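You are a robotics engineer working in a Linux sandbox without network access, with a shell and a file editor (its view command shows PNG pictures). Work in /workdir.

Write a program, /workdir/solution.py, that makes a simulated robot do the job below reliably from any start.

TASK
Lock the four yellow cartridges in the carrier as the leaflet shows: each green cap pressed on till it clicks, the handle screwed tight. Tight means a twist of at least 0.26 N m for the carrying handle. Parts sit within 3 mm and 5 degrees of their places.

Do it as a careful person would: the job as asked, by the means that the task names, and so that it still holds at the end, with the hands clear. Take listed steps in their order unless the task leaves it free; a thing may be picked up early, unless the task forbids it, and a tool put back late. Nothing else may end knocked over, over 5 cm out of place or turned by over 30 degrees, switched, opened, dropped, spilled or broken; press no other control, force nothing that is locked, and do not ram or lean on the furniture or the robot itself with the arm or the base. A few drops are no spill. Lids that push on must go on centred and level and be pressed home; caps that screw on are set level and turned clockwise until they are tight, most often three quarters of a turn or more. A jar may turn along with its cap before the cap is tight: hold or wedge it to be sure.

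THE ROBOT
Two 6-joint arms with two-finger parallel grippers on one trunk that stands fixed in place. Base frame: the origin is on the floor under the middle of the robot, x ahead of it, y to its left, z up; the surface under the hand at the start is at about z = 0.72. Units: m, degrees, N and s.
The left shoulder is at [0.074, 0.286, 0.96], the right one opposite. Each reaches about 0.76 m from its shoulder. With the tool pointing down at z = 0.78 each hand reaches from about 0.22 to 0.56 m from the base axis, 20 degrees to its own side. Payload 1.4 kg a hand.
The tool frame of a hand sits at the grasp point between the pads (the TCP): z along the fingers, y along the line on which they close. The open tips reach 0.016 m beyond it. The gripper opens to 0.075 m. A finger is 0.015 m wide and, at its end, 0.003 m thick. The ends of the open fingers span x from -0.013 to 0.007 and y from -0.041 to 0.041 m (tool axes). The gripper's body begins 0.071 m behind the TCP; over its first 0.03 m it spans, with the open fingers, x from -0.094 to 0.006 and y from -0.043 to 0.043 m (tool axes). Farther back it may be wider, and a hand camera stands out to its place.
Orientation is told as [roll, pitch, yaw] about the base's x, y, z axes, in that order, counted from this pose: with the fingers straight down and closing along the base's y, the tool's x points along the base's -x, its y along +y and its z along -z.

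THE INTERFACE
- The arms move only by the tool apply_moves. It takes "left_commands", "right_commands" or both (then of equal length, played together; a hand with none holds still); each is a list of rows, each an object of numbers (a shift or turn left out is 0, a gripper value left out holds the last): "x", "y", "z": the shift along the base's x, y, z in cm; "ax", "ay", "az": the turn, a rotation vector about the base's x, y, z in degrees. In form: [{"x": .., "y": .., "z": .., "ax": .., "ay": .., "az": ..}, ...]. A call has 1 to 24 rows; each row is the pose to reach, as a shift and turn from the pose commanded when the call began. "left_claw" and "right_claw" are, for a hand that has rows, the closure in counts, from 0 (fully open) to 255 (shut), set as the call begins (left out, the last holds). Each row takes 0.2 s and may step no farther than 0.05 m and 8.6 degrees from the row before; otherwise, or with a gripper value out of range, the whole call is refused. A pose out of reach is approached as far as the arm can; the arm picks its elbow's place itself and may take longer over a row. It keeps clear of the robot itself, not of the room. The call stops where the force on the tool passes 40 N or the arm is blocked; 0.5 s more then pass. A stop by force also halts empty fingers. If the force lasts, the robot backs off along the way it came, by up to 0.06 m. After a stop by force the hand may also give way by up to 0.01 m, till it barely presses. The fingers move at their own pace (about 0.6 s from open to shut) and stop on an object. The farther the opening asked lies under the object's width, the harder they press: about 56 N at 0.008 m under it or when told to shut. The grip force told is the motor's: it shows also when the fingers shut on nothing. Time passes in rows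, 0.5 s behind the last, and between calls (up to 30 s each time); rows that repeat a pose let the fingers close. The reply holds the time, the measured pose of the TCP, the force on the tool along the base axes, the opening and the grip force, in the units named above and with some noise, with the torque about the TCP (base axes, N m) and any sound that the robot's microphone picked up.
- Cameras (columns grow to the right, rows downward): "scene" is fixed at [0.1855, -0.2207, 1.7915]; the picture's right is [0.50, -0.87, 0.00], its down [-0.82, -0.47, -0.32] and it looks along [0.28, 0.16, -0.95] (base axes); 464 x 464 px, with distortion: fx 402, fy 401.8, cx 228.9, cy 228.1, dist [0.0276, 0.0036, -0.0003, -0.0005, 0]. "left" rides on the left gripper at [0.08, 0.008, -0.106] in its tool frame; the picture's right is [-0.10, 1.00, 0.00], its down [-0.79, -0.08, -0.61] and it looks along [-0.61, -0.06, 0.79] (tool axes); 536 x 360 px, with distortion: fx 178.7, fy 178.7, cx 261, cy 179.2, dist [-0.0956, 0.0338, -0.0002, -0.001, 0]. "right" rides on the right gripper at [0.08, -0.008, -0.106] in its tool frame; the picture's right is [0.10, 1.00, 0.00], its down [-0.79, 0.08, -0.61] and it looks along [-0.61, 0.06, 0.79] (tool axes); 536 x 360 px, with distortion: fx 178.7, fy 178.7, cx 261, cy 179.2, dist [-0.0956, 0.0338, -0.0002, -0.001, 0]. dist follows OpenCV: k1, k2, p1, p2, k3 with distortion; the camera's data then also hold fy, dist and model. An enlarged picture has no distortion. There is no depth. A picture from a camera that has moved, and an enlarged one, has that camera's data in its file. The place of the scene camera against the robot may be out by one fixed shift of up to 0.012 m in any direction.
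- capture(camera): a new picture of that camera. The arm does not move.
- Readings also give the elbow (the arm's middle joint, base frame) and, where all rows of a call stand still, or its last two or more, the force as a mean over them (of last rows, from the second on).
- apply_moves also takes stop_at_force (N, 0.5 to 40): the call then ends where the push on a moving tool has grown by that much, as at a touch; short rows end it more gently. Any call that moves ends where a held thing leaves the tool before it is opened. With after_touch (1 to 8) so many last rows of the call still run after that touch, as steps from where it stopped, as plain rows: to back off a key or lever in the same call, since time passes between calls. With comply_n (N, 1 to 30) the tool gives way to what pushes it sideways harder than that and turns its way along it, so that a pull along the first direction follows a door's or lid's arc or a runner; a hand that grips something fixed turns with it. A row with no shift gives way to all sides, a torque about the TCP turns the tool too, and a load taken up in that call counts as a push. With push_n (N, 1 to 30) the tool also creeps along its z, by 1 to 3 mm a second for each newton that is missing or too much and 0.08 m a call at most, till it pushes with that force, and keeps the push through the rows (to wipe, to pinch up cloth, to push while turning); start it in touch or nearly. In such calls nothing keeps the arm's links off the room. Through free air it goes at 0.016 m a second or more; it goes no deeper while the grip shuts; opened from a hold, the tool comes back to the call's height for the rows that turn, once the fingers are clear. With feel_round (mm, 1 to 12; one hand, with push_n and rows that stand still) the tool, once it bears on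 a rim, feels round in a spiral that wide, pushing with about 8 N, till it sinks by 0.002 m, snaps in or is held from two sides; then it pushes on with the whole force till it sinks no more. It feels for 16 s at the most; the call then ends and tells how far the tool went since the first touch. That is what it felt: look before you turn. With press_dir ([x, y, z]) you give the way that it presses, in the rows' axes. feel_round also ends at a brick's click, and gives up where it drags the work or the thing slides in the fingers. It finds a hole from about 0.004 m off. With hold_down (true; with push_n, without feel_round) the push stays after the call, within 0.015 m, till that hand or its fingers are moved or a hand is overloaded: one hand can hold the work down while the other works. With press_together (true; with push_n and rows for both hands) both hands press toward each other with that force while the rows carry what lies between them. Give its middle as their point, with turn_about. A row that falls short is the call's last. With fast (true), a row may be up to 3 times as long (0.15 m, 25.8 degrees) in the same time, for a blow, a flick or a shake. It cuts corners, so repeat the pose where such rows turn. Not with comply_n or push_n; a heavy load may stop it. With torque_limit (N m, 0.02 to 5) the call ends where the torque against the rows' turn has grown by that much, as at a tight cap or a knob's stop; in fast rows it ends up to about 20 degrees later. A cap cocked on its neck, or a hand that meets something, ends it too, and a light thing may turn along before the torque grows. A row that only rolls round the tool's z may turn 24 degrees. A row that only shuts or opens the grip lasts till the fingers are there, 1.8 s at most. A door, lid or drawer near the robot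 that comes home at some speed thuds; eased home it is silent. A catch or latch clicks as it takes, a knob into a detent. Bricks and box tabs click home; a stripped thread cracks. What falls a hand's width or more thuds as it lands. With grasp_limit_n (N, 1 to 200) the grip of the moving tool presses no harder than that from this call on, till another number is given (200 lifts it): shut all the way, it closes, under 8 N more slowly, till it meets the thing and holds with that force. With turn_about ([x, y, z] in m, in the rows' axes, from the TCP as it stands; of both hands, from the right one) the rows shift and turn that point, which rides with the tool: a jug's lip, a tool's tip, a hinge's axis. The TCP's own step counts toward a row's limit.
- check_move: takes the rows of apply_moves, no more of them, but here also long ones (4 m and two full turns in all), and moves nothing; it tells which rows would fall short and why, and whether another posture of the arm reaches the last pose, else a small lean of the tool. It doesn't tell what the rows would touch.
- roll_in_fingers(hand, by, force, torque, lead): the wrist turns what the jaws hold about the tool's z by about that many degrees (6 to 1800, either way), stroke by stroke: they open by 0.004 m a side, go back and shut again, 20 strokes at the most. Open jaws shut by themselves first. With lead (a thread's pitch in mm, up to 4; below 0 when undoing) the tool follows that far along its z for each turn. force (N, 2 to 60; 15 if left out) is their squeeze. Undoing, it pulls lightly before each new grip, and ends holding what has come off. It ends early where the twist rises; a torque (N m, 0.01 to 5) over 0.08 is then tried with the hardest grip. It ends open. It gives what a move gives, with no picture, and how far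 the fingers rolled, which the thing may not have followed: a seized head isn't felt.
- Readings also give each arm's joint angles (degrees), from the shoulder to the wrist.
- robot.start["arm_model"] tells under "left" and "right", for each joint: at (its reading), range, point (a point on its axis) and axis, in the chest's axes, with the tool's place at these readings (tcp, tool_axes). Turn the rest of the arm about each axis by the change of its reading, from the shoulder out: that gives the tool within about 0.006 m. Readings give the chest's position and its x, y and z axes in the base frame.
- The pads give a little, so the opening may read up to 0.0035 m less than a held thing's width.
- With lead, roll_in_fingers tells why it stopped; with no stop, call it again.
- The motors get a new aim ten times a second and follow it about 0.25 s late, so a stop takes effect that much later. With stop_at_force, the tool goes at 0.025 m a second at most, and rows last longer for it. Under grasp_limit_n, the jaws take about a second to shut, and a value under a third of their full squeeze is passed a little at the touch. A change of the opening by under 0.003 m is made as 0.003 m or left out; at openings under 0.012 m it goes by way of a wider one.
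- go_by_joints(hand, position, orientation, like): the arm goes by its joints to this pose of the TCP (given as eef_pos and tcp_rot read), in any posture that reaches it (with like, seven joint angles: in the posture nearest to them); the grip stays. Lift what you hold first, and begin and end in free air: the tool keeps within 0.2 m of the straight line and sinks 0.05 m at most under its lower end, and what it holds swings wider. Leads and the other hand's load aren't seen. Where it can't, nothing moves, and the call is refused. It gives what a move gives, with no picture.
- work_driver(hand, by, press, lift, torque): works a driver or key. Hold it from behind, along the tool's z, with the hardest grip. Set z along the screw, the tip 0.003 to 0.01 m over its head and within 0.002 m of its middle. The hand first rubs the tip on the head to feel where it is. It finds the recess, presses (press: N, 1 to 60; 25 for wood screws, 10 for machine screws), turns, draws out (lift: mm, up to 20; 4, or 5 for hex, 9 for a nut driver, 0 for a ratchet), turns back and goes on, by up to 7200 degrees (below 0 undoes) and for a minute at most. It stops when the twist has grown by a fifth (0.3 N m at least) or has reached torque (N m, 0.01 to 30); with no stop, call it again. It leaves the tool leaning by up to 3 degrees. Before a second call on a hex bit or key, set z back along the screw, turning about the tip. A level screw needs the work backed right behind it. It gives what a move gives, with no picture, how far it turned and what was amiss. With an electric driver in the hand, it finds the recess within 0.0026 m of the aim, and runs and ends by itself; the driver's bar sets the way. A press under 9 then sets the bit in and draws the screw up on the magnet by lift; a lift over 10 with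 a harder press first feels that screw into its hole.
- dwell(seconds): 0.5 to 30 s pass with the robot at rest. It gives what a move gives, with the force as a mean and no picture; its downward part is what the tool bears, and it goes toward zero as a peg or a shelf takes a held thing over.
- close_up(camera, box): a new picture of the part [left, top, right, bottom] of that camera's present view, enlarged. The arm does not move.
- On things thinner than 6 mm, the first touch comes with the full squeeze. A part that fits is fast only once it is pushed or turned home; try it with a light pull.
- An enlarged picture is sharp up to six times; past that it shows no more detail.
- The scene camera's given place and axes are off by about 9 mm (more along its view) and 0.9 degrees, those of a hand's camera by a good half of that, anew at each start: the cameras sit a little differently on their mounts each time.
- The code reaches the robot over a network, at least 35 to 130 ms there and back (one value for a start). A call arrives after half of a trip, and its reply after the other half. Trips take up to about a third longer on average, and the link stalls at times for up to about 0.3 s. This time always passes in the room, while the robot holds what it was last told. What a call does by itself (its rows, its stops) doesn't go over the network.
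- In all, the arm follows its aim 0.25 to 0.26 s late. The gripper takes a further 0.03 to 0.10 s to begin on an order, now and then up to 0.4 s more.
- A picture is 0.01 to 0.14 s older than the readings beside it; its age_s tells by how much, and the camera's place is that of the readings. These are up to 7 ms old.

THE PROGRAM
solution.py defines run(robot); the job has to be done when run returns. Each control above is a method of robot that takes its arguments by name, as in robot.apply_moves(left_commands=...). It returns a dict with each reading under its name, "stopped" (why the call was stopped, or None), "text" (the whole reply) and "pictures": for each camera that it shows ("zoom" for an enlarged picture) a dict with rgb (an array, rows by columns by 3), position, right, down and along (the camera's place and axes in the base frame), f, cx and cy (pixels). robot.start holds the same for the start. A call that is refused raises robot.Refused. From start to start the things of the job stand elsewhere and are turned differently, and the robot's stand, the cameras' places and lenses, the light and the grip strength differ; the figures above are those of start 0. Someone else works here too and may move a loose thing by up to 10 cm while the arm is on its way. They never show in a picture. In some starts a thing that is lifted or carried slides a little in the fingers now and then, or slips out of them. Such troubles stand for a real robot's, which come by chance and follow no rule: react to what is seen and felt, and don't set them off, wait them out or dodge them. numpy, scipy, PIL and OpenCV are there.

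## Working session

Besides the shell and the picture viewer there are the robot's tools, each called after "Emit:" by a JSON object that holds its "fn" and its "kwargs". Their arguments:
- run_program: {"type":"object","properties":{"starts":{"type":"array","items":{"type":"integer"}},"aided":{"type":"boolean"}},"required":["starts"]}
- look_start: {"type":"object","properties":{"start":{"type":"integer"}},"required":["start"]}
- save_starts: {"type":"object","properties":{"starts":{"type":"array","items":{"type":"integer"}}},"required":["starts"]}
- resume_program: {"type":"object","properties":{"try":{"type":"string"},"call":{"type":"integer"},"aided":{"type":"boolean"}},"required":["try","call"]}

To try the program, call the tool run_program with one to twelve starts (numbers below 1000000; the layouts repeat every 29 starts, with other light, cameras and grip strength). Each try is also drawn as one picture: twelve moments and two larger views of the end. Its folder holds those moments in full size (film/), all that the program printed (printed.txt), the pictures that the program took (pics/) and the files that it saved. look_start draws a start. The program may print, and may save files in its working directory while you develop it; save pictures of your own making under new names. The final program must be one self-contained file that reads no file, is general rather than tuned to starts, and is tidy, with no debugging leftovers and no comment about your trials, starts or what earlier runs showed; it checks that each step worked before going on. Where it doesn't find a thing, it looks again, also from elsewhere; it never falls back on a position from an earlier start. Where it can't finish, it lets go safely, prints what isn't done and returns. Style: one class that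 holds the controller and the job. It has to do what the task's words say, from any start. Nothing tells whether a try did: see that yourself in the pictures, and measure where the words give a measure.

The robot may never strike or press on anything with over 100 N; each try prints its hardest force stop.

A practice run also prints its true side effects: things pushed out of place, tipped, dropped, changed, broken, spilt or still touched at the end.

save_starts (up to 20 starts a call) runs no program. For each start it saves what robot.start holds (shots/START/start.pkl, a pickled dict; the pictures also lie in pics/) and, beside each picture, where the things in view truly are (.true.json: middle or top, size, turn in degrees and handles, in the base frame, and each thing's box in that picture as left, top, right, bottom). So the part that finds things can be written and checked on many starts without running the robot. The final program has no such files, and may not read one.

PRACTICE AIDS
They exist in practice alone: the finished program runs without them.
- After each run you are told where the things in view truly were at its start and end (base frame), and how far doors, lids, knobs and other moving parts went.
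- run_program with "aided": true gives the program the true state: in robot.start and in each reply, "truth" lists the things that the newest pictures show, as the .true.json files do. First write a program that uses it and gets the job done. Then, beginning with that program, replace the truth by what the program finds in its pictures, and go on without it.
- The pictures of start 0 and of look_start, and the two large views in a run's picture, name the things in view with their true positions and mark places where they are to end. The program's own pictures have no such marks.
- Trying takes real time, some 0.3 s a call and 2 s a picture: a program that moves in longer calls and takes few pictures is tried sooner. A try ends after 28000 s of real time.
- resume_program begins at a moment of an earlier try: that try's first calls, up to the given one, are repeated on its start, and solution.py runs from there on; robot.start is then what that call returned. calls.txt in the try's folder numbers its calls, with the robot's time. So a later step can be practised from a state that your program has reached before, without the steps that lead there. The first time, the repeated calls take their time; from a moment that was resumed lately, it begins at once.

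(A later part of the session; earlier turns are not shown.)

```bash
cd /workdir/my/src; cat 10_head.py 20_parts.py
```

```text
"""Lock four gas cartridges in their carrier: cartridges, yoke plate, stem caps, carrying handle.

The hand cameras match the outlines of the parts. One Kalman filter takes these matches and
keeps both the poses of the parts and the errors of the arms, so that all moves are planned in
true poses. Lengths are in metres and angles in radians; tables of dimensions are in millimetres.
"""
from functools import lru_cache
from itertools import islice, product
from types import SimpleNamespace as Record

import cv2
import numpy as np
from numpy.linalg import inv, norm
from scipy.spatial import ConvexHull
from scipy.spatial.distance import cdist
from scipy.spatial.transform import Rotation

MM = 1e-3
DEG = np.pi / 180
X, Y, Z = range(3)
EYE = np.eye(4)
UP = np.array([0.0, 0.0, 1.0])


# ---------------------------------------------------------------- poses

def frame(place, axes=np.eye(3)):
    """Pose matrix; this and the other pose helpers also take stacks."""
    place = np.asarray(place, float)
    pose = np.zeros(np.broadcast_shapes(place.shape[:-1], axes.shape[:-2]) + (4, 4))
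    pose[..., :3, :3], pose[..., :3, 3], pose[..., 3, 3] = axes, place, 1
    return pose


def shift(x=0.0, y=0.0, z=0.0):
    return frame(np.stack(np.broadcast_arrays(x, y, z), -1))


def turn(axis, angle):
    pose = np.zeros(np.shape(angle) + (4, 4)) + EYE
    a, b = (axis + 1) % 3, (axis + 2) % 3
    pose[..., a, a] = pose[..., b, b] = np.cos(angle)
    pose[..., b, a], pose[..., a, b] = np.sin(angle), -np.sin(angle)
    return pose


def twist(step):
    """Pose for a step given as rotation vector and shift."""
    return frame(step[..., 3:], Rotation.from_rotvec(step[..., :3]).as_matrix())


def untwist(pose):
    return np.concatenate([Rotation.from_matrix(pose[..., :3, :3]).as_rotvec(), pose[..., :3, 3]], -1)


def adjoint(pose):
    """Matrix that rewrites a small step of this frame as a step of its parent frame."""
    axes = pose[:3, :3]
    return np.block([[axes, 0 * axes], [np.cross(pose[:3, 3], axes.T).T, axes]])


def apply(pose, points):
    return points @ np.swapaxes(pose[..., :3, :3], -1, -2) + pose[..., None, :3, 3]


def between(start, end, shares):
    """Poses on the straight way from start to end."""
    return start @ twist(np.multiply.outer(shares, untwist(inv(start) @ end)))


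def lean(pose):
    """Angle between the z axis of a pose and the vertical."""
    return np.arccos(np.clip(pose[..., 2, 2], -1, 1))


def heading(pose):
    return np.arctan2(pose[..., 1, 0], pose[..., 0, 0])


def pointing(yaw, tilt):
    """Tool axes with the fingers tilted from straight down toward the heading yaw."""
    return turn(Z, yaw) @ turn(Y, np.pi - tilt)


def bearing(tool):
    """The heading toward which the fingers are tilted."""
    return np.arctan2(-tool[0, 1], tool[1, 1])


def ramp(value, low, high):
    return np.clip((value - low) / (high - low), 0, 1)


# ---------------------------------------------------------------- the arms

SIDES = {"left": 1, "right": -1}
JOINTS = [((0, 0, 0), Z), ((0.02, 0, 0), Y), ((0, 0, 0.264), Y),
          ((0.245, 0, 0.06), Y), ((0.074, 0, 0), Z), ((0, 0, 0), X)]
FLANGE = shift(0.1663, 0, -0.044) @ turn(Y, 90 * DEG)
JOINT_LOW = np.array([-110, -70, -54, -84, -82, -113]) * DEG
JOINT_HIGH = np.array([110, 112, 80, 84, 82, 113]) * DEG
JOINT_LEVERS = np.array([0.45, 0.45, 0.4, 0.25, 0.2, 0.12])
LINK_MASSES = [(1, (0, 0, 0.13), 1.47), (2, (0.12, 0, 0.054), 0.98), (3, (0.05, 0, 0), 0.47),
               (4, (0, 0, 0), 0.4), (6, (-0.044, 0, -0.09), 0.6)]
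JOINT_STIFFNESS = np.array([80, 80, 80, 10, 10, 10])
MOST_LAG = 1.2 * DEG  # what friction can hold a joint back by; more means that the hand is touching something
FULL_OPENING = 75 * MM
PARKED = np.array([0, -20, 10, 75, 0, 0]) * DEG
OUTLOOKS = np.array([[-35, 15, -5, 70, 30, 30], [-55, 0, 20, 60, 40, 105], [-5, 20, -15, 75, 15, 90],
                     [-35, 20, -10, 60, -45, 10], [-25, 35, -30, 75, -40, -100]]) * DEG  # for the left arm

# What is unknown about an arm: joint offsets, joint softness (per N m), the seats of the
# shoulder and of the camera, and a small wander of the tool that fades as the arm moves.
OFFSETS, SOFTNESS, SHOULDER, MOUNT, WANDER = (slice(i, i + 6) for i in range(0, 30, 6))
ERROR_MEAN = np.r_[np.zeros(6), np.array([0, 0.04, 0.07, 0.25, 0.7, 0.7]) * DEG, np.zeros(18)]
ERROR_SPREAD = np.r_[np.array([0.3, 1, 1, 2.5, 2.5, 2.5, 0.01, 0.03, 0.04, 0.2, 0.4, 0.4]) * DEG,
                     np.repeat([0.3 * DEG, 7 * MM, 0.45 * DEG, 4 * MM, 0.15 * DEG, 0.6 * MM], 3)]


def link_poses(joints):
    """Poses of the six links and the tool in the shoulder's frame."""
    pose, poses = EYE, []
    for i, (offset, axis) in enumerate(JOINTS):
        pose = pose @ frame(offset) @ turn(axis, joints[..., i])
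        poses.append(pose)
    return np.stack(poses + [pose @ FLANGE], -3)


def joints_for(tool):
    """Joint angles that put the tool at a pose in the shoulder's frame; a straight elbow if too far."""
    wrist = tool @ inv(FLANGE)
    swing = np.arctan2(wrist[..., 1, 3], wrist[..., 0, 3])
    wrist = turn(Z, -swing) @ wrist
    pitch = np.arctan2(-wrist[..., 2, 0], wrist[..., 0, 0])
    out = wrist[..., 0, 3] - 0.02 - 0.074 * np.cos(pitch)
    up = wrist[..., 2, 3] + 0.074 * np.sin(pitch)
    upper, fore, span = 0.264, np.hypot(0.245, 0.06), np.hypot(out, up)
    rise = np.arctan2(out, up) - np.arccos(np.clip((upper ** 2 + span ** 2 - fore ** 2) / (2 * upper * span), -1, 1))
    dip = np.arctan2(upper * np.cos(rise) - up, out - upper * np.sin(rise)) + np.arctan2(0.06, 0.245)
    return np.stack([swing, rise, dip - rise, pitch - dip, np.arcsin(np.clip(wrist[..., 1, 0], -1, 1)),
                     np.arctan2(-wrist[..., 1, 2], wrist[..., 1, 1])], -1)


def joint_room(joints):
    """Angle by which the joints keep within their ranges."""
    return np.minimum(joints - JOINT_LOW, JOINT_HIGH - joints).min(-1)


def weight_torques(joints, masses):
    """Torques on the joints from masses, each given as link, place on the link and mass."""
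    links = link_poses(joints)
    axes = np.stack([links[..., i, :3, axis] for i, (_, axis) in enumerate(JOINTS)], -2)
    torques = 0
    for link, place, mass in masses:
        lever = apply(links[..., link, :, :], np.array([place])) - links[..., :6, :3, 3]
        moment = lever[..., 0] * axes[..., 1] - lever[..., 1] * axes[..., 0]
        torques = torques + 9.81 * mass * moment * (np.arange(6) <= link)
    return torques


@lru_cache(maxsize=64)
def arm_lumps(side, opening):
    """The convex lumps of an arm, from the shoulder out: each a link and balls (x, y, z, radius) that cover it."""
    finger = []
    for z in (14.5, 10, 5, 0, -6, -13, -21, -30, -40, -52):
        radius = np.interp(z, [-55, -15, 16], [11, 3, 1.5])
        back = np.interp(z - radius, [-60, -40, 16], [-94, -50, -6])
        across = np.linspace(back + radius, 6 - radius, 2 if z > 2 else 3 if z > -25 else 4)
        finger += [(x, opening / MM / 2 + radius, z, radius) for x in across]
    lumps = [(1, [(0, 0, z, 45) for z in (135, 178, 221, 264)]),
             (2, [(x, 0, 60, 38) for x in (20, 75, 130, 185, 245)]),
             (3, [(35, 0, 30, 38), (74, 0, 60, 36), (74, 0, 15, 36)]),
             (6, [(89, 8 * side, -118, 21)] + [(x, 4 * side, -120, 9) for x in (0, 20, 40, 60)]),
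             (6, [(-44, 0, z, 31) for z in (-100, -130, -160)]),
             (6, [(x, y, -75, 13) for x in (-84, -64, -44, -24, -4) for y in (-30, -10, 10, 30)]),
             (6, finger), (6, np.multiply(finger, [1, -1, 1, 1]))]
    return [(link, np.array(balls, float) * MM) for link, balls in lumps]


def wrap(balls, pose=EYE):
    """Convex hull of balls: its corners and its planes."""
    ways = np.array(list(product((-1, 1), repeat=3))) * 0.75
    hull = ConvexHull(apply(pose, (balls[:, None, :3] + (balls[:, None, 3:] + MM) * ways).reshape(-1, 3)))
    return hull.points[hull.vertices], hull.equations


# ---------------------------------------------------------------- the parts

OTHER, BLUE, GREEN, YELLOW, BLACK, STEEL = range(6)
TABLE_TOP, BOARD_TOP = 0.72, 0.735
BOARD_MIDDLE, BOARD_HALF = np.array([-0.02, 0]), np.array([0.165, 0.44])  # seen from the carrier
POCKETS = np.array([[40, -40], [40, 40], [-40, -40], [-40, 40]]) * MM


def lathe(profile, paint, at=EYE, smooth=()):
    """Solid of revolution from (radius, height) corners; the smooth corners show no edge."""
    profile = np.array(profile, float) * MM
    return Record(profile=profile, paint=np.broadcast_to(paint, len(profile) - 1), at=at, smooth=smooth)


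def plate(half, corner, thickness, hole=0):
    """Square plate with round corners and perhaps a hole over each pocket."""
    return Record(profile=None, half=half * MM, corner=corner * MM, top=thickness * MM, hole=hole * MM, at=EYE)


def block(half_x, half_y, low, high, corner=0, at=EYE):
    """Obstacle: a box whose upright edges are rounded."""
    return Record(half=np.array([half_x, half_y, (high - low) / 2]) * MM, corner=corner * MM,
                  at=at @ shift(z=(low + high) / 2 * MM))


def drum(radius, low, high, at=EYE):
    return block(radius, radius, low, high, radius, at)


def block_distance(box, points):
    """Signed distance from a block of points given in its own frame."""
    over = np.abs(points) - box.half
    x, y, z = over[..., 0] + box.corner, over[..., 1] + box.corner, over[..., 2]
    side = np.hypot(np.maximum(x, 0), np.maximum(y, 0)) + np.minimum(np.maximum(x, y), 0) - box.corner
    return np.hypot(np.maximum(side, 0), np.maximum(z, 0)) + np.minimum(np.maximum(side, z), 0)


def block_skin(box):
    """Points spread over the surface of a block."""
    grid = np.array(list(product(*(np.linspace(-1, 1, max(2, int(2 * half / 0.02) + 2)) for half in box.half))))
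    points = grid[np.abs(grid).max(1) == 1] * box.half
    core = np.clip(points[:, :2], box.corner - box.half[:2], box.half[:2] - box.corner)
    out = points[:, :2] - core
    points[:, :2] = core + out * np.minimum(1, box.corner / (norm(out, axis=1, keepdims=True) + 1e-9))
    return apply(box.at, points)


def part(name, colour, middle, mass, solids, blocks, rests):
    """A kind of part; rests are its stable poses over a point of a flat top, the usual one first."""
    return Record(name=name, colour=colour, middle=np.array([0, 0, middle * MM]), mass=mass, solids=solids,
                  blocks=blocks, rests=rests, skin=np.vstack([block_skin(box) for box in blocks]))


def lying(height, tilt, middle):
    return shift(z=height * MM) @ turn(X, tilt * DEG) @ shift(z=-middle * MM)


BAR = shift(z=40.5 * MM) @ turn(Y, 90 * DEG)
CARRIER = part(
    "carrier", BLUE, 20, 0.5,
    [plate(82.3, 30, 7.4), lathe([(9, 7.4), (9, 180), (3.8, 180), (3.8, 216), (0, 216)], STEEL)]
    + [lathe([(38.6, 7.4), (38.6, 28.8), (35.5, 28.8), (33.9, 26.3), (33.9, 7.4)], BLUE, shift(*at), smooth=(2,))
       for at in POCKETS],
    [block(81, 81, 0, 30, 35), drum(9, 0, 180), drum(4.5, 180, 216)], [EYE])
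CARTRIDGE = part(
    "cartridge", YELLOW, 85, 0.39,
    [lathe([(0, 0), (33, 0), (33, 3), (32.55, 3), (32.55, 158.6), (33.2, 158.6), (33.2, 163), (29, 165), (24, 173),
            (16, 178), (19.5, 180), (16.5, 182), (5.5, 182), (5.5, 184), (2, 184), (2, 191), (0, 191)],
           [STEEL] * 3 + [YELLOW] + [STEEL] * 12)],
    [drum(33, 0, 166), drum(21, 166, 182), drum(4, 182, 191)], [EYE, lying(33, 90, 85)])
END_FOR_END = shift(z=80.8 * MM) @ turn(X, np.pi) @ shift(z=-80.8 * MM)  # about the middle of its yellow
VALVE = np.vstack([(turn(Z, np.arange(24) * 15 * DEG)[:, :3, 0] * radius + height * UP) * MM
                   for radius, height in ((22, 174.5), (19, 181), (15, 182), (11, 182), (7, 182), (3, 184))])
YOKE = part(
    "yoke plate", BLUE, 6, 0.12,
    [plate(75, 14, 4, 24.4), lathe([(14.9, 4), (14.9, 26), (4.5, 26), (4.5, 0)], BLUE)],
    [block(75, 75, 0, 4, 13), drum(15, 4, 26)], [shift(z=10 * MM)])
CAP = part(
    "cap", GREEN, 9, 0.005,
    [lathe([(0, 0), (12.4, 0), (12.4, 1), (10.9, 16.4), (0, 16.4)], GREEN, smooth=(2,))],
    [drum(12.4, 0, 17)], [EYE, lying(16.8, 180, 0), lying(11.7, 95, 8)])
HANDLE = part(
    "handle", BLACK, 25, 0.04,
    [lathe([(0, 0), (16, 0), (16, 14.3), (10.7, 14.3), (10.7, 36), (0, 36)], BLACK),
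     lathe([(0, -29), (7.2, -29), (8.7, -27.5), (8.7, 27.5), (7.2, 29), (0, 29)], BLACK, BAR)],
    [drum(16, 0, 14), drum(11, 14, 40), drum(8.5, -29, 29, BAR)], [lying(12.6, 103, 25), EYE])


ASIDES = np.array([radius * turn(Z, angle * DEG)[:2, 0] for radius, angles in
                   ((0, [0]), (1, [180, 60, 300, 120, 240, 0]), (1.8, [150, 210, 90, 270, 30, 330])) for angle in angles])
YAWS = turn(Z, np.arange(36) * 10 * DEG)


def grasp_at(height, tilt, slide):
    """Pose of a tool that closes along a part's x axis, at a height, with that spot a slide beyond the TCP."""
    return shift(z=height * MM) @ turn(Z, 90 * DEG) @ pointing(0, tilt * DEG) @ shift(z=-slide * MM)


def opening_for(width):
    return min(width + 22 * MM, FULL_OPENING)


def holds(kind, approach, period, choices):
    """Give a part its grasps, each a width, a height, a tilt, a slide and a cost. It looks alike every period of YAWS."""
    kind.approach, kind.period = approach * MM, period
    kind.yaws = np.arange(len(YAWS)) % (period if kind is HANDLE else 1) == 0
    kept = []
    for width, *place, cost in choices:
        grasp = grasp_at(*place)
        balls = np.vstack([balls for _, balls in arm_lumps(1, opening_for(width * MM))[3:]])
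        balls[:, 1] -= np.where(balls[:, 2] > -0.06, np.sign(balls[:, 1]), 0) * (opening_for(width * MM) - width * MM) / 2
        gaps = np.min([block_distance(box, apply(inv(box.at) @ grasp, balls[:, :3])) for box in kind.blocks], 0)
        if (gaps - balls[:, 3] > np.where(balls[:, 2] > -0.06, -1, 7) * MM).all():
            kept.append((grasp, width * MM, cost))
    kind.grasps, kind.widths, kind.costs = map(np.array, zip(*kept))


holds(CARTRIDGE, 85, 1, [(65, height, tilt, 0, abs(height - 142) / 60 + min(abs(tilt - 25) / 70, 1) ** 2)
                         for height in (148, 138, 120, 100, 85, 65, 45, 30) for tilt in range(-150, 151, 10)
                         if height > 110 and -50 <= tilt <= 100 or 70 < height < 110 or height < 70 and tilt > 110])
holds(YOKE, 55, 9, [(30, 17, tilt, slide, (tilt / 60) ** 2 + slide / 20) for slide in (5, 8) for tilt in range(-20, 51, 5)])
holds(CAP, 55, 1, [(23, 13, tilt, 11, (tilt / 40) ** 2) for tilt in range(-70, 71, 5)]
      + [(23, 9, tilt, 12, 2) for tilt in range(-175, 181, 5) if abs(tilt) > 35]
      + [(23, 3, tilt, 12, 3) for tilt in np.arange(-142.5, -129, 1.5)])
holds(HANDLE, 60, 18, [(width, height, tilt, slide, (tilt / 90) ** 2 + slide / 10)
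                       for width, height, slide in ((58, 40.5, 7), (58, 40.5, 12), (58, 40.5, 14), (32, 7, 10))
                       for tilt in range(-170, 171, 10)])



def seats(kind, places, height, hover, entry, entered, play, pecks, rounds, cant=0):
    """Give a part its seats on the carrier, and the heights over them: to hover, of first touch and once it is in.

    It goes in within some play, and is tried in rounds of pecks, with a look between them. With a cant it is put in
    leaning outward, so that its rim finds the hole.
    """
    kind.seats = [shift(*place, height * MM) for place in places]
    kind.hover, kind.entry, kind.entered, kind.play = np.array([hover, entry, entered, play]) * MM
    kind.pecks, kind.rounds, kind.cant = pecks, rounds, cant * DEG


seats(CARTRIDGE, POCKETS, 7.4, 40, 26, 18.5, 1.2, 1, 5, cant=5)
seats(YOKE, [(0, 0)], 180, 48, 37, 28, 0.6, 12, 5)
seats(CAP, POCKETS, 189, 24, 11, 6, 1.2, 2, 6)
seats(HANDLE, [(0, 0)], 211, 17, 5, 2.5, 0.6, 10, 5)
SPOTS = np.array(list(product(np.linspace(-5, 5, 41), repeat=2))) * MM
NUDGES = np.array([[-1.5, 0], [2, 0], [-4, 0], [0, 2.5], [0, -2.5]]) * MM  # outward and sideways
LIFT = shift(z=0.03)
SURROUNDINGS = [block(1000, 1000, -100, -15), block(*BOARD_HALF / MM, -15, 0),  # table and board
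                block(8, 87, 0, 12, at=shift(-0.019, -0.335)), block(8, 87, 0, 12, at=shift(0.119, -0.335)),  # rails
                block(600, 50, 0, 2000, at=shift(y=-0.545)),  # wall
                block(100, 270, -20, 290, at=shift(0.185, -0.22) @ turn(Y, 20 * DEG) @ shift(0.1))]  # leaflet, amply
PLATFORM = np.zeros((0, 3)), np.array([[1, 0, 0, -0.165], [0, 0, 1, -0.86], [0, 0, -1, 0.83]])  # as a hull
LEAFLET = (CARTRIDGE, YOKE, CAP, HANDLE)
SMALL = (CAP, HANDLE)  # their outlines tell little unless they are seen from close by
MOST_SETBACKS = 14
THREAD_PITCH, THREAD_LENGTH = 1.25 * MM, 5 * MM
SNUG_TORQUE, TIGHT_TORQUE = 0.35, 0.6  # N m; well over the 0.26 asked for, as the joints' friction blurs them
```

```bash
cd /workdir/my/src; cat 30_vision.py
```

```text
# ---------------------------------------------------------------- pictures

def likeness(rgb):
    """How much each white-balanced pixel looks like each paint, from 0 to 1."""
    red, green, blue = np.moveaxis(rgb, -1, 0)
    total = red + green + blue + 12
    warm, leafy = (red - blue) / total, (green - (red + blue) / 2) / total
    is_blue = ramp(-warm - leafy, 0.05, 0.2)
    is_green = ramp(leafy - 0.5 * warm, 0.04, 0.2)
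    is_yellow = ramp(warm + 3 * leafy, 0.31, 0.5) * ramp(warm, 0.1, 0.25)
    is_washed_out = ramp(leafy - 0.15 * warm, 0.01, 0.03) * ramp(warm, 0.07, 0.14) * ramp(total, 480, 560)
    is_grey = ramp(np.abs(warm) + np.abs(leafy), 0.125, 0.065)
    is_black = np.maximum(is_grey * ramp(total, 350, 250), ramp(total, 85, 55))
    return np.stack([0 * total, is_blue, is_green, np.maximum(is_yellow, is_washed_out), is_black, is_grey], -1)


def project(view, points):
    """Pixels of points given in the camera's frame; far outside the picture if the lens can't see them."""
    depth = np.maximum(points[..., 2], 1e-4)
    x, y = points[..., 0] / depth, points[..., 1] / depth
    r2 = np.minimum(x * x + y * y, 9)
    k1, k2, p1, p2, k3 = view.distortion
    gain = 1 + r2 * (k1 + r2 * (k2 + r2 * k3))
    x, y = x * gain + 2 * p1 * x * y + p2 * (r2 + 2 * x * x), y * gain + p1 * (r2 + 2 * y * y) + 2 * p2 * x * y
    return np.clip(np.stack([x, y], -1) * view.focal + view.centre, -9000, 9000)


def sample(image, pixels, border=cv2.BORDER_REPLICATE):
    return cv2.remap(image, pixels.astype(np.float32), None, cv2.INTER_LINEAR, borderMode=border)


def ray_hits(solid, eye, rays):
    """Multiple of each ray at which it first meets a solid (all in the solid's frame), and the paint there."""
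    with np.errstate(all="ignore"):
        if solid.profile is None:
            depth = (np.array([0, solid.top]) - eye[2]) / rays[:, 2:]
            spot = np.abs(eye[:2] + depth[..., None] * rays[:, None, :2])
            inside = norm(np.maximum(spot - solid.half + solid.corner, 0), axis=2) < solid.corner
            inside &= (norm(spot - POCKETS[1], axis=2) >= solid.hole) & (depth > 0)
            return np.where(inside, depth, np.inf).min(1), np.full(len(rays), BLUE)
        (r0, z0), (r1, z1) = solid.profile[:-1].T, solid.profile[1:].T
        flat = z0 == z1
        slope = np.where(flat, 0, (r1 - r0) / (z1 - z0))
        rise, radius = rays[:, 2:], r0 + slope * (eye[2] - z0)
        square, mixed = (rays[:, :2] ** 2).sum(1, keepdims=True), rays[:, :2] @ eye[:2, None]
        a, b = square - (slope * rise) ** 2, mixed - radius * slope * rise
        root = np.sqrt(b * b - a * (eye[:2] @ eye[:2] - radius ** 2))
        depth = np.full(a.shape, np.inf)
        for hit in ((-b - root) / a, (-b + root) / a):
            z = eye[2] + hit * rise
            depth = np.where(((z - z0) * (z - z1) <= 0) & (hit > 0) & (hit < depth), hit, depth)
        hit = (z0 - eye[2]) / rise
        r = np.sqrt(eye[:2] @ eye[:2] + 2 * hit * mixed + hit * hit * square)
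        depth = np.where(flat, np.where(((r - r0) * (r - r1) <= 0) & (hit > 0), hit, np.inf), depth)
        return depth.min(1), solid.paint[depth.argmin(1)]


def cast(scene, rays):
    """First hits of rays from the origin in a scene of (pose, part) pairs: depths and paints."""
    depth, paint = np.full(len(rays), np.inf), np.full(len(rays), OTHER)
    ways = rays / norm(rays, axis=1, keepdims=True)
    for pose, kind in scene:
        middle = apply(pose, kind.skin.mean(0))[0]
        size = norm(kind.skin - kind.skin.mean(0), axis=1).max() + 5 * MM
        near = np.flatnonzero(middle @ middle - (ways @ middle) ** 2 < size ** 2)
        for solid in kind.solids if len(near) else ():
            back = inv(pose @ solid.at)
            hit, colour = ray_hits(solid, back[:3, 3], rays[near] @ back[:3, :3].T)
            paint[near] = np.where(hit < depth[near], colour, paint[near])
            depth[near] = np.minimum(hit, depth[near])
    return depth, paint


def ring(radius, step):
    count = int(np.clip(2 * np.pi * radius / step, 16, 120))
    return turn(Z, (np.arange(count) + 0.5) * 2 * np.pi / count)[:, :3, 0]


def edge_rows(points, along, outward, paint):
    return np.column_stack([*np.broadcast_arrays(points, along, outward), np.broadcast_to(paint, len(points))])


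def plate_edges(solid, eye, step):
    """Edges of a plate as seen from eye, in rows of point, direction, outward direction and paint."""
    straight = solid.half - solid.corner
    round_ = ring(solid.corner, step)
    points, normals = [round_ * solid.corner + np.sign(round_) * straight], [round_]
    line = np.linspace(-straight, straight, int(2 * straight / step) + 2)[:, None]
    for out in turn(Z, np.arange(4) * 90 * DEG)[:, :3, 0]:
        points.append(out * solid.half + line * np.cross(UP, out))
        normals.append(out + 0 * line)
    for pocket in POCKETS if solid.hole else ():
        points.append(ring(solid.hole, step) * solid.hole + [*pocket, 0])
        normals.append(-ring(solid.hole, step))
    points, normals = np.vstack(points), np.vstack(normals)
    upper = (((eye - points) * normals).sum(1) > 0) != (eye[2] > solid.top)
    points[:, 2] = upper * solid.top
    return edge_rows(points, np.cross(UP, normals), normals + np.outer(2 * upper - 1, UP), BLUE)


def lathe_edges(solid, eye, step):
    """Edges of a solid of revolution as seen from eye, in the same rows."""
    corners, paint, rows = solid.profile, solid.paint, []
    slopes = np.diff(corners, axis=0) / norm(np.diff(corners, axis=0), axis=1, keepdims=True)
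    normals = slopes[:, ::-1] * [1, -1]

    def swept(out, pair):
        return out * pair[..., :1] + UP * pair[..., 1:]

    for i in range(1, len(slopes)):
        out = ring(corners[i, 0], step)
        points, along = swept(out, corners[i]), np.cross(UP, out)
        before, after = swept(out, normals[i - 1]), swept(out, normals[i])
        see_before, see_after = (((eye - points) * normal).sum(1) > 0 for normal in (before, after))
        convex = normals[i - 1] @ slopes[i] < 0
        if convex:
            rim = edge_rows(points, along, before + after, np.where(see_before, paint[i - 1], paint[i]))
            rows.append(rim[see_before != see_after])
        if paint[i - 1] != paint[i]:
            k, way, seen = (i, -1, see_after) if paint[i - 1] == STEEL else (i - 1, 1, see_before)
            border = edge_rows(points, along, way * swept(out, slopes[k]), paint[k])
            rows.append(border[see_before & see_after if convex else seen])
        elif convex and i not in solid.smooth and paint[i] != STEEL:
            rows.append(edge_rows(points, along, before, paint[i])[see_before & see_after])
    for i in np.flatnonzero(normals[:, 0] > 0.2):
        cosine = normals[i] @ (corners[i] - [0, eye[2]]) / (normals[i, 0] * norm(eye[:2]) + 1e-12)
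        count = round(norm(corners[i + 1] - corners[i]) / step)
        line = corners[i] + np.outer(np.arange(count) + 0.5, corners[i + 1] - corners[i]) / max(count, 1)
        for way in (1, -1) if abs(cosine) < 1 else ():
            out = turn(Z, np.arctan2(eye[1], eye[0]) + way * np.arccos(cosine))[:3, 0]
            rows.append(edge_rows(swept(out, line), swept(out, slopes[i]), swept(out, normals[i]), paint[i]))
    return np.vstack(rows)


def visible_edges(view, pose, kind, scene, hulls):
    """Points on the edges that a part should show, with their pixels and outward normals.

    The part's pose, the scene and the hulls of the robot are given in the camera's frame.
    """
    step = 6 * max(norm(apply(pose, kind.middle)), 0.08) / view.focal[0]
    rows = []
    for solid in kind.solids:
        edges = (plate_edges if solid.profile is None else lathe_edges)(solid, inv(pose @ solid.at)[:3, 3], step)
        edges[:, :9] = (edges[:, :9].reshape(-1, 3) @ solid.at[:3, :3].T).reshape(-1, 9)
        edges[:, :3] += solid.at[:3, 3]
        rows.append(edges)
    rows = np.vstack(rows)
    pixels = project(view, apply(pose, rows[:, :3]))
    rows = rows[((pixels > 4) & (pixels < np.array(view.image.shape[1::-1]) - 5)).all(1)]
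    points, paint = apply(pose, rows[:, :3]), rows[:, 9].astype(int)
    pixels, distance = project(view, points), norm(points, axis=1)
    along, outward = (project(view, points + 1e-4 * rows[:, i:i + 3] @ pose[:3, :3].T) - pixels for i in (3, 6))
    normals = along[:, ::-1] * [1, -1] / (norm(along, axis=1, keepdims=True) + 1e-12)
    normals *= np.where((normals * outward).sum(1, keepdims=True) < 0, -1, 1)
    aside = np.c_[normals, 0 * distance] * points[:, 2:] / view.focal[0] * 1.5
    depth, met = (found.reshape(2, -1) for found in cast(scene, np.vstack([points + aside, points - aside])))
    keep = depth[0] * distance > distance - 5 * MM - 2 * norm(aside, axis=1)
    keep &= (depth[1] * distance > distance - 60 * MM) & (met[1] == paint)
    keep &= (met[0] != paint) | (paint == BLUE) | (paint == GREEN)
    length = np.minimum(1, 1.5 * norm(along, axis=1) * distance / (1e-4 * view.focal[0]))
    keep &= np.diff(np.cumsum(length) // 1, prepend=0) > 0  # thin out edges that run away from the camera
    for _, planes in hulls:
        toward = (points + aside) @ planes[:, :3].T + 1e-12
        crossing = -planes[:, 3] / toward
        enter, leave = np.where(toward < 0, crossing, 0).max(1), np.where(toward > 0, crossing, np.inf).min(1)
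        keep &= (enter > leave) | ((enter > 1) & (paint < BLACK))
    return Record(points=rows[keep, :3], pixels=pixels[keep], normals=normals[keep], paint=paint[keep],
                  inner=(met[0] == paint)[keep])


def seek_edges(view, edges, reach):
    """For each edge point, the offset along its normal of the best edge in the picture, and its strength."""
    steps = np.arange(-int(reach) - 4, int(reach) + 5)
    line = edges.pixels[:, None] + steps[:, None] * edges.normals[:, None]
    along = edges.normals[:, None, ::-1] * [1, -1]
    colours = sum(sample(view.image, line + aside * along) for aside in (-1.5, 0, 1.5)) / 3
    change = norm(colours[:, 4:-2] - colours[:, 2:-4], axis=2)
    contrast = change / (colours[:, 3:-3].mean(2) + 20)
    like = np.take_along_axis(likeness(colours), edges.paint[:, None, None], 2)[..., 0]
    fits = np.where(edges.inner[:, None], like[:, :-6] * like[:, 6:], np.clip(like[:, :-6] - like[:, 6:], 0, 1))
    light = colours.sum(2) + 12
    dusky = ramp(np.ptp(colours, axis=2) / light, 0.2, 0.12) * ramp(light, 300, 200) * (edges.paint == BLACK)[:, None]
    fits = np.maximum(fits, dusky[:, :-6] * ramp(light[:, 6:] / light[:, :-6], 1.2, 1.7))
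    glossy = ramp((colours[..., 0] - colours[..., 2]) / light, 0.03, 0.08) * (edges.paint == YELLOW)[:, None]
    fits = np.maximum(fits, 0.6 * glossy[:, :-6] * ramp(light[:, :-6] / light[:, 6:], 1.1, 1.4))
    fits = np.maximum(fits, 0.5 * ramp(contrast, 0.1, 0.3) * (edges.paint == STEEL)[:, None])  # it may mirror any colour
    peak = np.pad((change[:, 1:-1] >= change[:, 2:]) & (change[:, 1:-1] > change[:, :-2]), ((0, 0), (1, 1)))
    strength, steps = ramp(contrast, 0, 0.12) * fits * peak, steps[3:-3]
    score = strength * (0.3 + 0.7 * ramp(contrast, 0, 0.5)) * np.exp(-(steps / reach) ** 2)
    row, best = np.arange(len(score)), score.argmax(1).clip(1, len(steps) - 2)
    low, mid, high = (change[row, best + i] for i in (-1, 0, 1))
    return steps[best] + np.clip(0.5 * (low - high) / (low - 2 * mid + high - 1e-6), -0.5, 0.5), strength[row, best]


def slide_edges(view, edges, colour, reach):
    """Shift in pixels that lays the whole outline best over a patch of its colour."""
    outer = ~edges.inner & (edges.paint == colour)
    pixels, normals = edges.pixels[outer], edges.normals[outer]
    if not len(pixels):
        return np.zeros(2)
    shifts = np.array(list(product(np.linspace(-reach, reach, 25), repeat=2)))
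    like, band = np.ascontiguousarray(view.like[..., colour]), max(2, reach / 12)
    score = sum(way * sample(like, pixels - way * band * normals + shifts[:, None]).mean(1) for way in (1, -1))
    return shifts[(score - 0.05 * (shifts ** 2).sum(1) / reach ** 2).argmax()]


def edge_slopes(view, pose, edges):
    """Pixels by which the edge points move outward with a step of the part, and with its seeming swell."""
    points = apply(pose, edges.points)
    moved = project(view, points[:, None] + 1e-5 * pose[:3, :3].T) - project(view, points)[:, None]
    slope = (moved * edges.normals[:, None]).sum(2) / 1e-5
    swell = np.hypot(0.3, 0.2 * MM * norm(slope, axis=1)) * ~edges.inner
    return np.c_[np.cross(edges.points, slope), slope, swell]


def edge_information(pose, slopes, offsets, weights):
    """What edge offsets tell of a part's pose, allowing for swell and for flaws of the model."""
    sight = inv(pose)[:3, 3]
    flaws = np.diag(np.repeat([0.15 * DEG, 0.2 * MM], 3) ** 2)
    flaws[3:, 3:] += np.outer(sight, sight) * 0.004 ** 2
    nuisance = np.c_[slopes[:, :6] @ np.linalg.cholesky(flaws), slopes[:, 6]]
    both = np.c_[nuisance, slopes[:, :6], offsets]
    gram = both.T @ (both * weights[:, None])
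    gram = gram[7:, 7:] - gram[7:, :7] @ np.linalg.solve(gram[:7, :7] + np.eye(7), gram[:7, 7:])
    return gram[:6, :6], gram[:6, 6]


CELL = 3 * MM
TABLE_CELLS = np.stack(np.meshgrid(np.arange(0.13, 0.86, CELL), np.arange(-0.54, 0.62, CELL), indexing="ij"), -1)


def footprints(kind, rest):
    """Headings of a part at rest, each with a filter that answers to its patch on a map of the table."""
    reach = int(norm(apply(rest, kind.skin)[:, :2], axis=1).max() / CELL) + 6
    cells = np.stack(np.meshgrid(*[np.arange(-reach, reach + 1) * CELL] * 2, indexing="ij"), -1)
    rays = np.c_[cells.reshape(-1, 2), np.full(cells.size // 2, -9.0)]
    level = lean(rest) % np.pi < DEG
    span = 360 if not level else 1 if kind.solids[0].profile is not None else 90
    for angle in (np.arange(0, span, 10) - 40) * DEG:
        paint = cast([(shift(z=-9.0) @ turn(Z, angle) @ rest, kind)], rays)[1].reshape(cells.shape[:2])
        inside = (paint != OTHER if level else paint == kind.colour).astype(np.uint8)
        around = cv2.dilate(inside, np.ones((9, 9))) - cv2.dilate(inside, np.ones((3, 3)))
        yield angle, (inside / inside.sum() - 0.7 * around / around.sum()).astype(np.float32)
```

```bash
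cd /workdir/my/src; cat 40_core.py 50_find.py
```

```text
# ---------------------------------------------------------------- the job

class CarrierJob:
    """The controller of both arms and the job that it does."""

    def __init__(self, robot):
        self.robot, self.random = robot, np.random.default_rng(0)
        self.arms = []
        for i, (name, side) in enumerate(SIDES.items()):
            shoulder = shift(*robot.start["chest position"]) @ shift(0.06, 0.3 * side)
            self.arms.append(Record(name=name, side=side, slots=slice(30 * i, 30 * i + 30), shoulder=shoulder,
                                    errors=ERROR_MEAN.copy(), load=(6, UP, 0), aim=None, lag=0, held=None,
                                    width=0, origin=None, white=np.ones(3), view=None))
        self.covariance = np.diag(np.tile(ERROR_SPREAD, 2) ** 2)
        self.things, self.lost, self.failed = [], [], []
        for kind in [CARRIER] + [CARTRIDGE] * 4 + [YOKE] + [CAP] * 4 + [HANDLE]:
            count = len(self.covariance)
            self.covariance = np.pad(self.covariance, (0, 6))
            self.lost.append(Record(slots=slice(count, count + 6), kind=kind, pose=EYE, on=None,
                                    seat=None, match=None, shown=0, told=False, votes=0, zone=[]))
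        self.carrier, self.board = self.lost[0], None
        self.clicked, self.screwed, self.tight = False, 0, False
        self.body = [block(300, 440, 805, 860, at=shift(-0.135)), block(300, 440, 0, 805, at=shift(-0.17)),
                     drum(50, 860, 1800, shift(-0.1)), *(drum(50, -100, 20, arm.shoulder) for arm in self.arms)]
        self.furniture = [block(400, 700, 0, 950, at=shift(0.6))]
        self.read(robot.start)
        for arm in self.arms:
            arm.aim = arm.reading

    # ------------------------------------------------------------ where arms and things truly are

    def read(self, reply):
        """Take the readings of a reply."""
        self.reply = reply
        self.clicked |= any(sound in (reply.get("heard") or "") for sound in ("snap", "click"))
        for arm in self.arms:
            axes = Rotation.from_euler("xyz", reply[arm.name + "_tcp_rot"], degrees=True).as_matrix()
            arm.reading = frame(reply[arm.name + "_eef_pos"], axes) @ pointing(0, 0)
            joints = joints_for(inv(arm.shoulder) @ arm.reading)
            if arm.aim is not None:
                self.fade_wander(arm, np.abs(joints - arm.joints) @ JOINT_LEVERS)
            arm.joints, arm.opening = joints, reply[arm.name + "_width"]

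    def fade_wander(self, arm, travel):
        kept, slots = np.exp(-travel / 0.2), np.arange(arm.slots.start, arm.slots.stop)[WANDER]
        arm.errors[WANDER] *= kept
        self.covariance[slots] *= kept
        self.covariance[:, slots] *= kept
        self.covariance[slots, slots] += (1 - kept ** 2) * ERROR_SPREAD[WANDER] ** 2

    def true_joints(self, arm):
        sag = arm.errors[SOFTNESS] * weight_torques(arm.joints, LINK_MASSES + [arm.load])
        return arm.joints + arm.errors[OFFSETS] + sag

    def true_links(self, arm, joints):
        links = arm.shoulder @ twist(arm.errors[SHOULDER]) @ link_poses(joints)
        links[..., 6, :, :] = links[..., 6, :, :] @ twist(arm.errors[WANDER])
        return links

    def tool(self, arm):
        return self.true_links(arm, self.true_joints(arm))[6]

    def solve(self, arm, tool):
        """True joint angles for true poses of the tool."""
        return joints_for(inv(arm.shoulder @ twist(arm.errors[SHOULDER])) @ tool @ inv(twist(arm.errors[WANDER])))

    def tool_with_slopes(self, arm, joints, load, mount=None):
        """True pose of the tool, or of the camera on its mount, and how it changes with the unknowns."""
        errors = arm.errors + np.vstack([np.zeros(30), 1e-6 * np.eye(30)])
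        joints = joints + errors[:, OFFSETS] + errors[:, SOFTNESS] * weight_torques(joints, LINK_MASSES + [load])
        poses = arm.shoulder @ twist(errors[:, SHOULDER]) @ link_poses(joints)[:, 6] @ twist(errors[:, WANDER])
        if mount is not None:
            poses = poses @ mount @ twist(errors[:, MOUNT])
        slopes = np.zeros((6, len(self.covariance)))
        slopes[:, arm.slots] = untwist(inv(poses[0]) @ poses[1:]).T / 1e-6
        return poses[0], slopes

    def pose_with_slopes(self, thing):
        """True pose of a thing, which may ride on an arm or on the carrier, and its slopes."""
        if thing.on is None:
            under, slopes = EYE, np.zeros((6, len(self.covariance)))
        elif thing.on in self.arms:
            under, slopes = self.tool_with_slopes(thing.on, thing.on.joints, thing.on.load)
        else:
            under, slopes = self.pose_with_slopes(thing.on)
        slopes = adjoint(inv(thing.pose)) @ slopes
        slopes[:, thing.slots] += np.eye(6)
        return under @ thing.pose, slopes

    def pose(self, thing):
        if thing.on in self.arms:
            return self.tool(thing.on) @ thing.pose
        return thing.pose if thing.on is None else self.pose(thing.on) @ thing.pose

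    def middle(self, thing):
        return apply(self.pose(thing), thing.kind.middle)[0]

    def believe(self, thing, on, pose, turns, shifts, pivot=None):
        """Start afresh with a thing's pose on its support, with spreads (degrees, mm) along the support's axes."""
        thing.on, thing.pose = on, pose
        self.covariance[thing.slots] = self.covariance[:, thing.slots] = 0
        self.doubt(thing, turns, shifts, pivot)

    def doubt(self, thing, turns, shifts, pivot=None):
        pivot = apply(thing.pose, thing.kind.middle)[0] if pivot is None else pivot
        spread = adjoint(inv(thing.pose) @ frame(pivot)) * np.r_[np.multiply(turns, DEG), np.multiply(shifts, MM)]
        self.covariance[thing.slots, thing.slots] += spread @ spread.T

    def correct(self, step):
        for arm in self.arms:
            arm.errors = arm.errors + step[arm.slots]
        for thing in self.things:
            thing.pose = thing.pose @ twist(step[thing.slots])

    # ------------------------------------------------------------ looking

    def balls(self, arm, joints=None, opening=None):
        """Middles and radii of the balls that cover an arm."""
        links = self.true_links(arm, self.true_joints(arm) if joints is None else joints)
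        lumps = arm_lumps(arm.side, arm.opening if opening is None else opening)
        middles = np.concatenate([apply(links[..., link, :, :], balls[:, :3]) for link, balls in lumps], -2)
        return middles, np.concatenate([balls[:, 3] for _, balls in lumps])

    def other(self, arm):
        return self.arms[arm is self.arms[0]]

    def camera(self, view):
        return self.tool_with_slopes(view.arm, view.joints, view.load, view.mount)

    def picture(self, arm, box=None):
        """A new view of a hand camera, whole or enlarged."""
        if box is None:
            shot = self.robot.capture(camera=arm.name)["pictures"][arm.name]
        else:
            shot = self.robot.close_up(camera=arm.name, box=[int(edge) for edge in box])["pictures"]["zoom"]
        axes = Rotation.from_matrix(np.c_[shot["right"], shot["down"], shot["along"]]).as_matrix()
        image = cv2.GaussianBlur(np.asarray(shot["rgb"] / arm.white, np.float32), (0, 0), 0.8)
        other = self.other(arm)
        links = self.true_links(other, self.true_joints(other))
        view = Record(arm=arm, joints=arm.joints, load=arm.load, image=image, like=likeness(image),
                      mount=inv(arm.reading) @ frame(shot["position"], axes),
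                      focal=np.array([shot["f"], shot.get("fy") or shot["f"]]),
                      centre=np.array([shot["cx"], shot["cy"]]),
                      distortion=np.zeros(5) if shot.get("dist") is None else shot["dist"],
                      hand=[wrap(balls) for _, balls in arm_lumps(arm.side, arm.opening)[-4:]],
                      beside=[wrap(balls, links[link]) for link, balls in arm_lumps(other.side, other.opening)]
                      + [PLATFORM])
        arm.view = view if box is None else arm.view
        return view

    def balance_white(self, view):
        """Take the camera's colour cast from the grey fingers."""
        mask = np.zeros(view.image.shape[:2], np.uint8)
        for corners, _ in self.robot_in(view, EYE)[2:4]:
            cv2.fillConvexPoly(mask, cv2.convexHull(project(view, corners).astype(np.int32)), 1)
        grey = view.image[cv2.erode(mask, np.ones((25, 25))) > 0] + 0.1
        view.arm.white = view.arm.white * np.median(grey / grey.mean(1, keepdims=True), 0)

    def robot_in(self, view, camera):
        """The hulls of the robot that may hide things in a view, in the camera's frame."""
        mount = view.mount @ twist(view.arm.errors[MOUNT])
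        return [(apply(inv(eye), corners), planes @ eye)
                for eye, hulls in ((mount, view.hand), (camera, view.beside)) for corners, planes in hulls]

    def sightings(self, view, things):
        """For each of the things in a view: its pose seen from the camera, the slopes of that, its edges."""
        camera, camera_slopes = self.camera(view)
        scene = [(inv(camera) @ self.pose(thing), thing.kind) for thing in self.things]
        hulls, found = self.robot_in(view, camera), []
        for thing in things:
            pose, slopes = self.pose_with_slopes(thing)
            pose = inv(camera) @ pose
            edges = visible_edges(view, pose, thing.kind, scene, hulls)
            if len(edges.points) >= 8:
                found.append(Record(thing=thing, pose=pose, edges=edges, edge_slopes=edge_slopes(view, pose, edges),
                                    slopes=slopes - adjoint(inv(pose)) @ camera_slopes))
        return found

    def measure(self, view, sighting, stage):
        """Seek the edges of a sighting, from stage to stage in a narrower band."""
        edges, outward = sighting.edges, sighting.edge_slopes[:, :6] @ sighting.slopes
        spread = np.sqrt(((outward @ self.covariance) * outward).sum(1).mean())
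        sighting.finest = 2.5 + 0.6 * MM * np.median(norm(sighting.edge_slopes[:, 3:6], axis=1))
        sighting.reach = max(sighting.finest, min(3 * spread + 1, 45) * 0.55 ** stage)
        if stage == 0 and sighting.reach > 8:
            sighting.offsets = edges.normals @ slide_edges(view, edges, sighting.thing.kind.colour, sighting.reach)
            sighting.strength = np.full(len(edges.points), 0.5)
        else:
            sighting.offsets, sighting.strength = seek_edges(view, edges, sighting.reach)
        sighting.misses = sighting.offsets

    def absorb(self, view, things):
        """Iterated Kalman update from a view. Leaves in each thing the share of its outline that matched."""
        count = len(self.covariance)
        moved, last = np.zeros(count), False
        for thing in things:
            thing.match = None
        for stage in range(9):
            sightings = self.sightings(view, things)
            for seen in sightings:
                self.measure(view, seen, stage)
                if last:
                    hits = (seen.strength > 0.25) & (np.abs(seen.offsets) < 0.55 * seen.finest)
                    outer = ~seen.edges.inner * np.where(seen.edges.paint == STEEL, 0.3, 1)
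                    seen.thing.match = hits @ outer / outer.sum() if outer.sum() > 6 else None
                    seen.thing.shown = outer.sum()
            if last:
                sightings = [seen for seen in sightings if (seen.thing.match or 0) > 0.45]
            for softness in (1, 0.6, 0.45):
                information, pull = np.zeros((count, count)), np.zeros(count)
                for seen in sightings:
                    weights = seen.strength / (1 + (seen.misses / (softness * seen.reach)) ** 2) ** 2
                    weights = weights * np.where(seen.edges.paint == STEEL, 0.3, 1) * (3 / seen.reach) ** 2
                    square, line = edge_information(seen.pose, seen.edge_slopes, seen.offsets, weights)
                    information += seen.slopes.T @ square @ seen.slopes
                    pull += seen.slopes.T @ line
                gain = np.linalg.solve(np.eye(count) + self.covariance @ information, self.covariance)
                step = gain @ (pull + information @ moved) - moved
                for seen in sightings:
                    seen.misses = seen.offsets - seen.edge_slopes[:, :6] @ seen.slopes @ step
            self.correct(step)
            moved += step
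            if last:
                break
            last = stage == 7 or all(seen.reach <= seen.finest for seen in sightings)
        self.covariance = (gain + gain.T) / 2

    # ------------------------------------------------------------ finding things

    def inside_board(self, places):
        """How far places (x, y) lie within the rim of the board."""
        if self.board is None:
            return np.ones(np.shape(places)[:-1])
        return (BOARD_HALF - np.abs((places - self.board[:2, 3]) @ self.board[:2, :2])).min(-1)

    def floor(self, places):
        return np.where(self.inside_board(places) > 0, BOARD_TOP, TABLE_TOP)

    def uncovered(self, view, things):
        """Mask of the pixels in which neither the robot nor one of these things shows."""
        camera = self.camera(view)[0]
        mask = np.ones(view.image.shape[:2], np.uint8)
        shapes = [corners for corners, _ in self.robot_in(view, camera)]
        shapes += [apply(inv(camera) @ self.pose(thing), block_skin(box)) for thing in things for box in thing.kind.blocks]
        for corners in shapes:
            corners = corners[corners[:, 2] > 0.25 * norm(corners, axis=1)]
            if len(corners) > 2:
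                cv2.fillConvexPoly(mask, cv2.convexHull(project(view, corners).astype(np.int32)), 0)
        return cv2.erode(mask, np.ones((3, 3))).astype(np.float32)

    def overhead(self, views, masks, colour, height):
        """Map of the table: how well the views agree on a colour at a height over it."""
        points = np.dstack([TABLE_CELLS, self.floor(TABLE_CELLS) + height])
        total, weight = 0, 0.4
        for view, mask in zip(views, masks):
            camera = self.camera(view)[0]
            pixels = project(view, apply(inv(camera), points))
            seen = sample(mask, pixels, cv2.BORDER_CONSTANT) * ramp(norm(points - camera[:3, 3], axis=2), 0.95, 0.55)
            total, weight = total + seen * sample(np.ascontiguousarray(view.like[..., colour]), pixels), weight + seen
        return (total / weight).astype(np.float32)

    def guesses(self, kind, rest, views):
        """Places where a part may rest in this way, likeliest first: each a score and the poses that fit there."""
        masks = [self.uncovered(view, self.things) for view in views]
        if kind is CARTRIDGE:  # its steel top may hide all of its yellow
            masks = [mask * (1 - 0.8 * view.like[..., STEEL]) for mask, view in zip(masks, views)]
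        height = apply(rest, kind.middle)[0, 2]
        levels = {0: 1} if height < 0.06 else {-0.13: -0.3, -0.07: 0.4, 0: 0.4, 0.06: 0.4, 0.13: -0.3}
        evidence = sum(weight * self.overhead(views, masks, kind.colour, height + h) for h, weight in levels.items())
        angles, filters = zip(*footprints(kind, rest))
        scores = np.array([cv2.filter2D(evidence, -1, kernel, borderType=cv2.BORDER_CONSTANT) for kernel in filters])
        poses = turn(Z, np.array(angles)) @ rest
        for _ in range(6):
            best = np.unravel_index(scores.argmax(), scores.shape)
            if scores[best] < 0.2:
                break
            near = norm(TABLE_CELLS - TABLE_CELLS[best[1:]], axis=2) < np.ptp(kind.skin, axis=0).min() / 2 + 0.01
            places, rivals, chosen = TABLE_CELLS[near], scores[:, near], []
            for i in np.argsort(-rivals.max(1)):
                if rivals[i].max() > 0.8 * scores[best] and all(pose[:3, 2] @ poses[i][:3, 2] < 0.5 for pose in chosen):
                    place = places[rivals[i].argmax()]
                    chosen.append(shift(*place, self.floor(place)) @ poses[i])
            yield scores[best], chosen[:3]
            scores[:, near] = 0

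    def rest(self, thing, pose, spread):
        """Believe that a thing rests at about this pose. At the board's rim its height and tilt are open."""
        at_rim = abs(self.inside_board(apply(pose, thing.kind.middle)[0, :2])) < 0.025
        tilt = 0.15 if lean(pose) % np.pi < DEG else 15 if at_rim else 2 if thing.kind is HANDLE else 0.5
        height = 10 if at_rim or thing.kind is YOKE else 0.4
        self.believe(thing, None, pose, (tilt, tilt, 6), (spread, spread, height))

    def snapshot(self):
        return (self.covariance.copy(), [arm.errors.copy() for arm in self.arms],
                [(thing, thing.on, thing.pose, thing.match) for thing in self.things])

    def restore(self, snapshot):
        self.covariance = snapshot[0].copy()
        for arm, errors in zip(self.arms, snapshot[1]):
            arm.errors = errors.copy()
        for thing, *state in snapshot[2]:
            thing.on, thing.pose, thing.match = state

    def by_showing(self, thing, views):
        """The views that show a thing, those that show most of it first."""
        shown = [sum(len(seen.edges.points) for seen in self.sightings(view, [thing])) for view in views]
        return [views[i] for i in np.argsort(shown)[::-1] if shown[i]]

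    def painted(self, thing, view):
        """The share of a thing's patch in a view that has its paints, and the area of that patch in pixels."""
        camera = self.camera(view)[0]
        pose = inv(camera) @ self.pose(thing)
        skin = apply(pose, thing.kind.skin)
        skin = skin[:, :2] / np.maximum(skin[:, 2:], 0.03)
        low, high = skin.min(0) - 0.01, skin.max(0) + 0.01
        rays = np.c_[np.array(list(product(*np.linspace(low, high, 70).T))), np.ones(4900)]
        depth, paint = cast([(pose, thing.kind)], rays)
        others = [(inv(camera) @ self.pose(other), other.kind) for other in self.things if other is not thing]
        pixels = project(view, rays)[None]
        like = np.choose(paint, [sample(np.ascontiguousarray(view.like[..., i]), pixels)[0] for i in range(6)])
        like = np.maximum(like, 0.5 * (paint == STEEL))  # steel may mirror any colour
        seen = sample(self.uncovered(view, []), pixels, cv2.BORDER_CONSTANT)[0] * (depth < cast(others, rays)[0])
        return (like @ seen + 0.5) / (seen.sum() + 1), seen.sum() * np.prod((high - low) * view.focal) / 4900

    def choose_pose(self, thing, poses, views, spread):
        """Fit a resting thing from each of some rival poses and keep the best fit; its mean match."""
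        before, trials = self.snapshot(), []
        for pose in poses:
            self.rest(thing, pose, spread)
            matches = []
            for view in self.by_showing(thing, views)[:4]:
                self.absorb(view, [thing])
                matches += [thing.match] if thing.match is not None else []
            patches = [self.painted(thing, view) for view in views if len(poses) > 1]
            fill = sum((share - 0.4) * area for share, area in patches)
            trials.append(Record(match=sum(matches) / (len(matches) + (0.4 if thing.kind in SMALL else 0.1)), fill=fill, after=self.snapshot()))
            self.restore(before)
        self.note("rivals", thing, poses, trials)
        least = max(0.45, 0.75 * max(trial.match for trial in trials))
        best = max(trials, key=lambda trial: (trial.match > least, trial.fill))
        if best.match > least:
            self.restore(best.after)
        return best.match > least

    def find(self, thing, views, spread=8):
        """Search the views for a lost thing, among what isn't one of the known things."""
        for rest in thing.kind.rests:
            guesses = list(self.guesses(thing.kind, rest, views))
            self.things.append(thing)
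            if any(self.choose_pose(thing, poses, views, spread) for _, poses in guesses):
                self.lost.remove(thing)
                return True
            self.things.remove(thing)
        return False

    def find_all(self, views):
        failed = set()
        for thing in list(self.lost):
            if thing.kind.name not in failed and not self.find(thing, views):
                failed.add(thing.kind.name)

    def find_carrier(self, views):
        """Find the carrier in the single view that shows it best, as the arms are not yet known well."""
        best = [max([score for score, _ in self.guesses(CARRIER, EYE, [view])], default=0) for view in views]
        for i in np.argsort(best)[::-1]:
            if self.find(self.carrier, [views[i]], 25):
                for view in self.by_showing(self.carrier, views[:i] + views[i + 1:]):
                    self.absorb(view, [self.carrier])
                return True
        return False

    def lose(self, thing):
        """Give up a thing's pose, and keep clear of where it may be now."""
        if thing in self.lost:
            return
        height = np.ptp(thing.kind.skin[:, 2]) / MM
        thing.zone = [drum(100 + np.abs(thing.kind.skin[:, :2]).max() / MM, 0, height,
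                           shift(*self.middle(thing)[:2], BOARD_TOP))]
        thing.on = thing.seat = thing.match = None
        thing.told, thing.votes = False, 0
        self.things.remove(thing)
        self.lost.append(thing)

    def refit(self, views):
        """Go through the views once more with all known things, giving less weight to the first fits."""
        self.covariance[:60, :60] += np.diag(np.tile(0.2 * ERROR_SPREAD, 2) ** 2)
        for thing in self.things:
            self.doubt(thing, (0, 0, 1), (3, 3, 0))
        for view in views:
            self.fade_wander(view.arm, 1)
            self.absorb(view, self.things)

    def note(self, *what):
        pass
```

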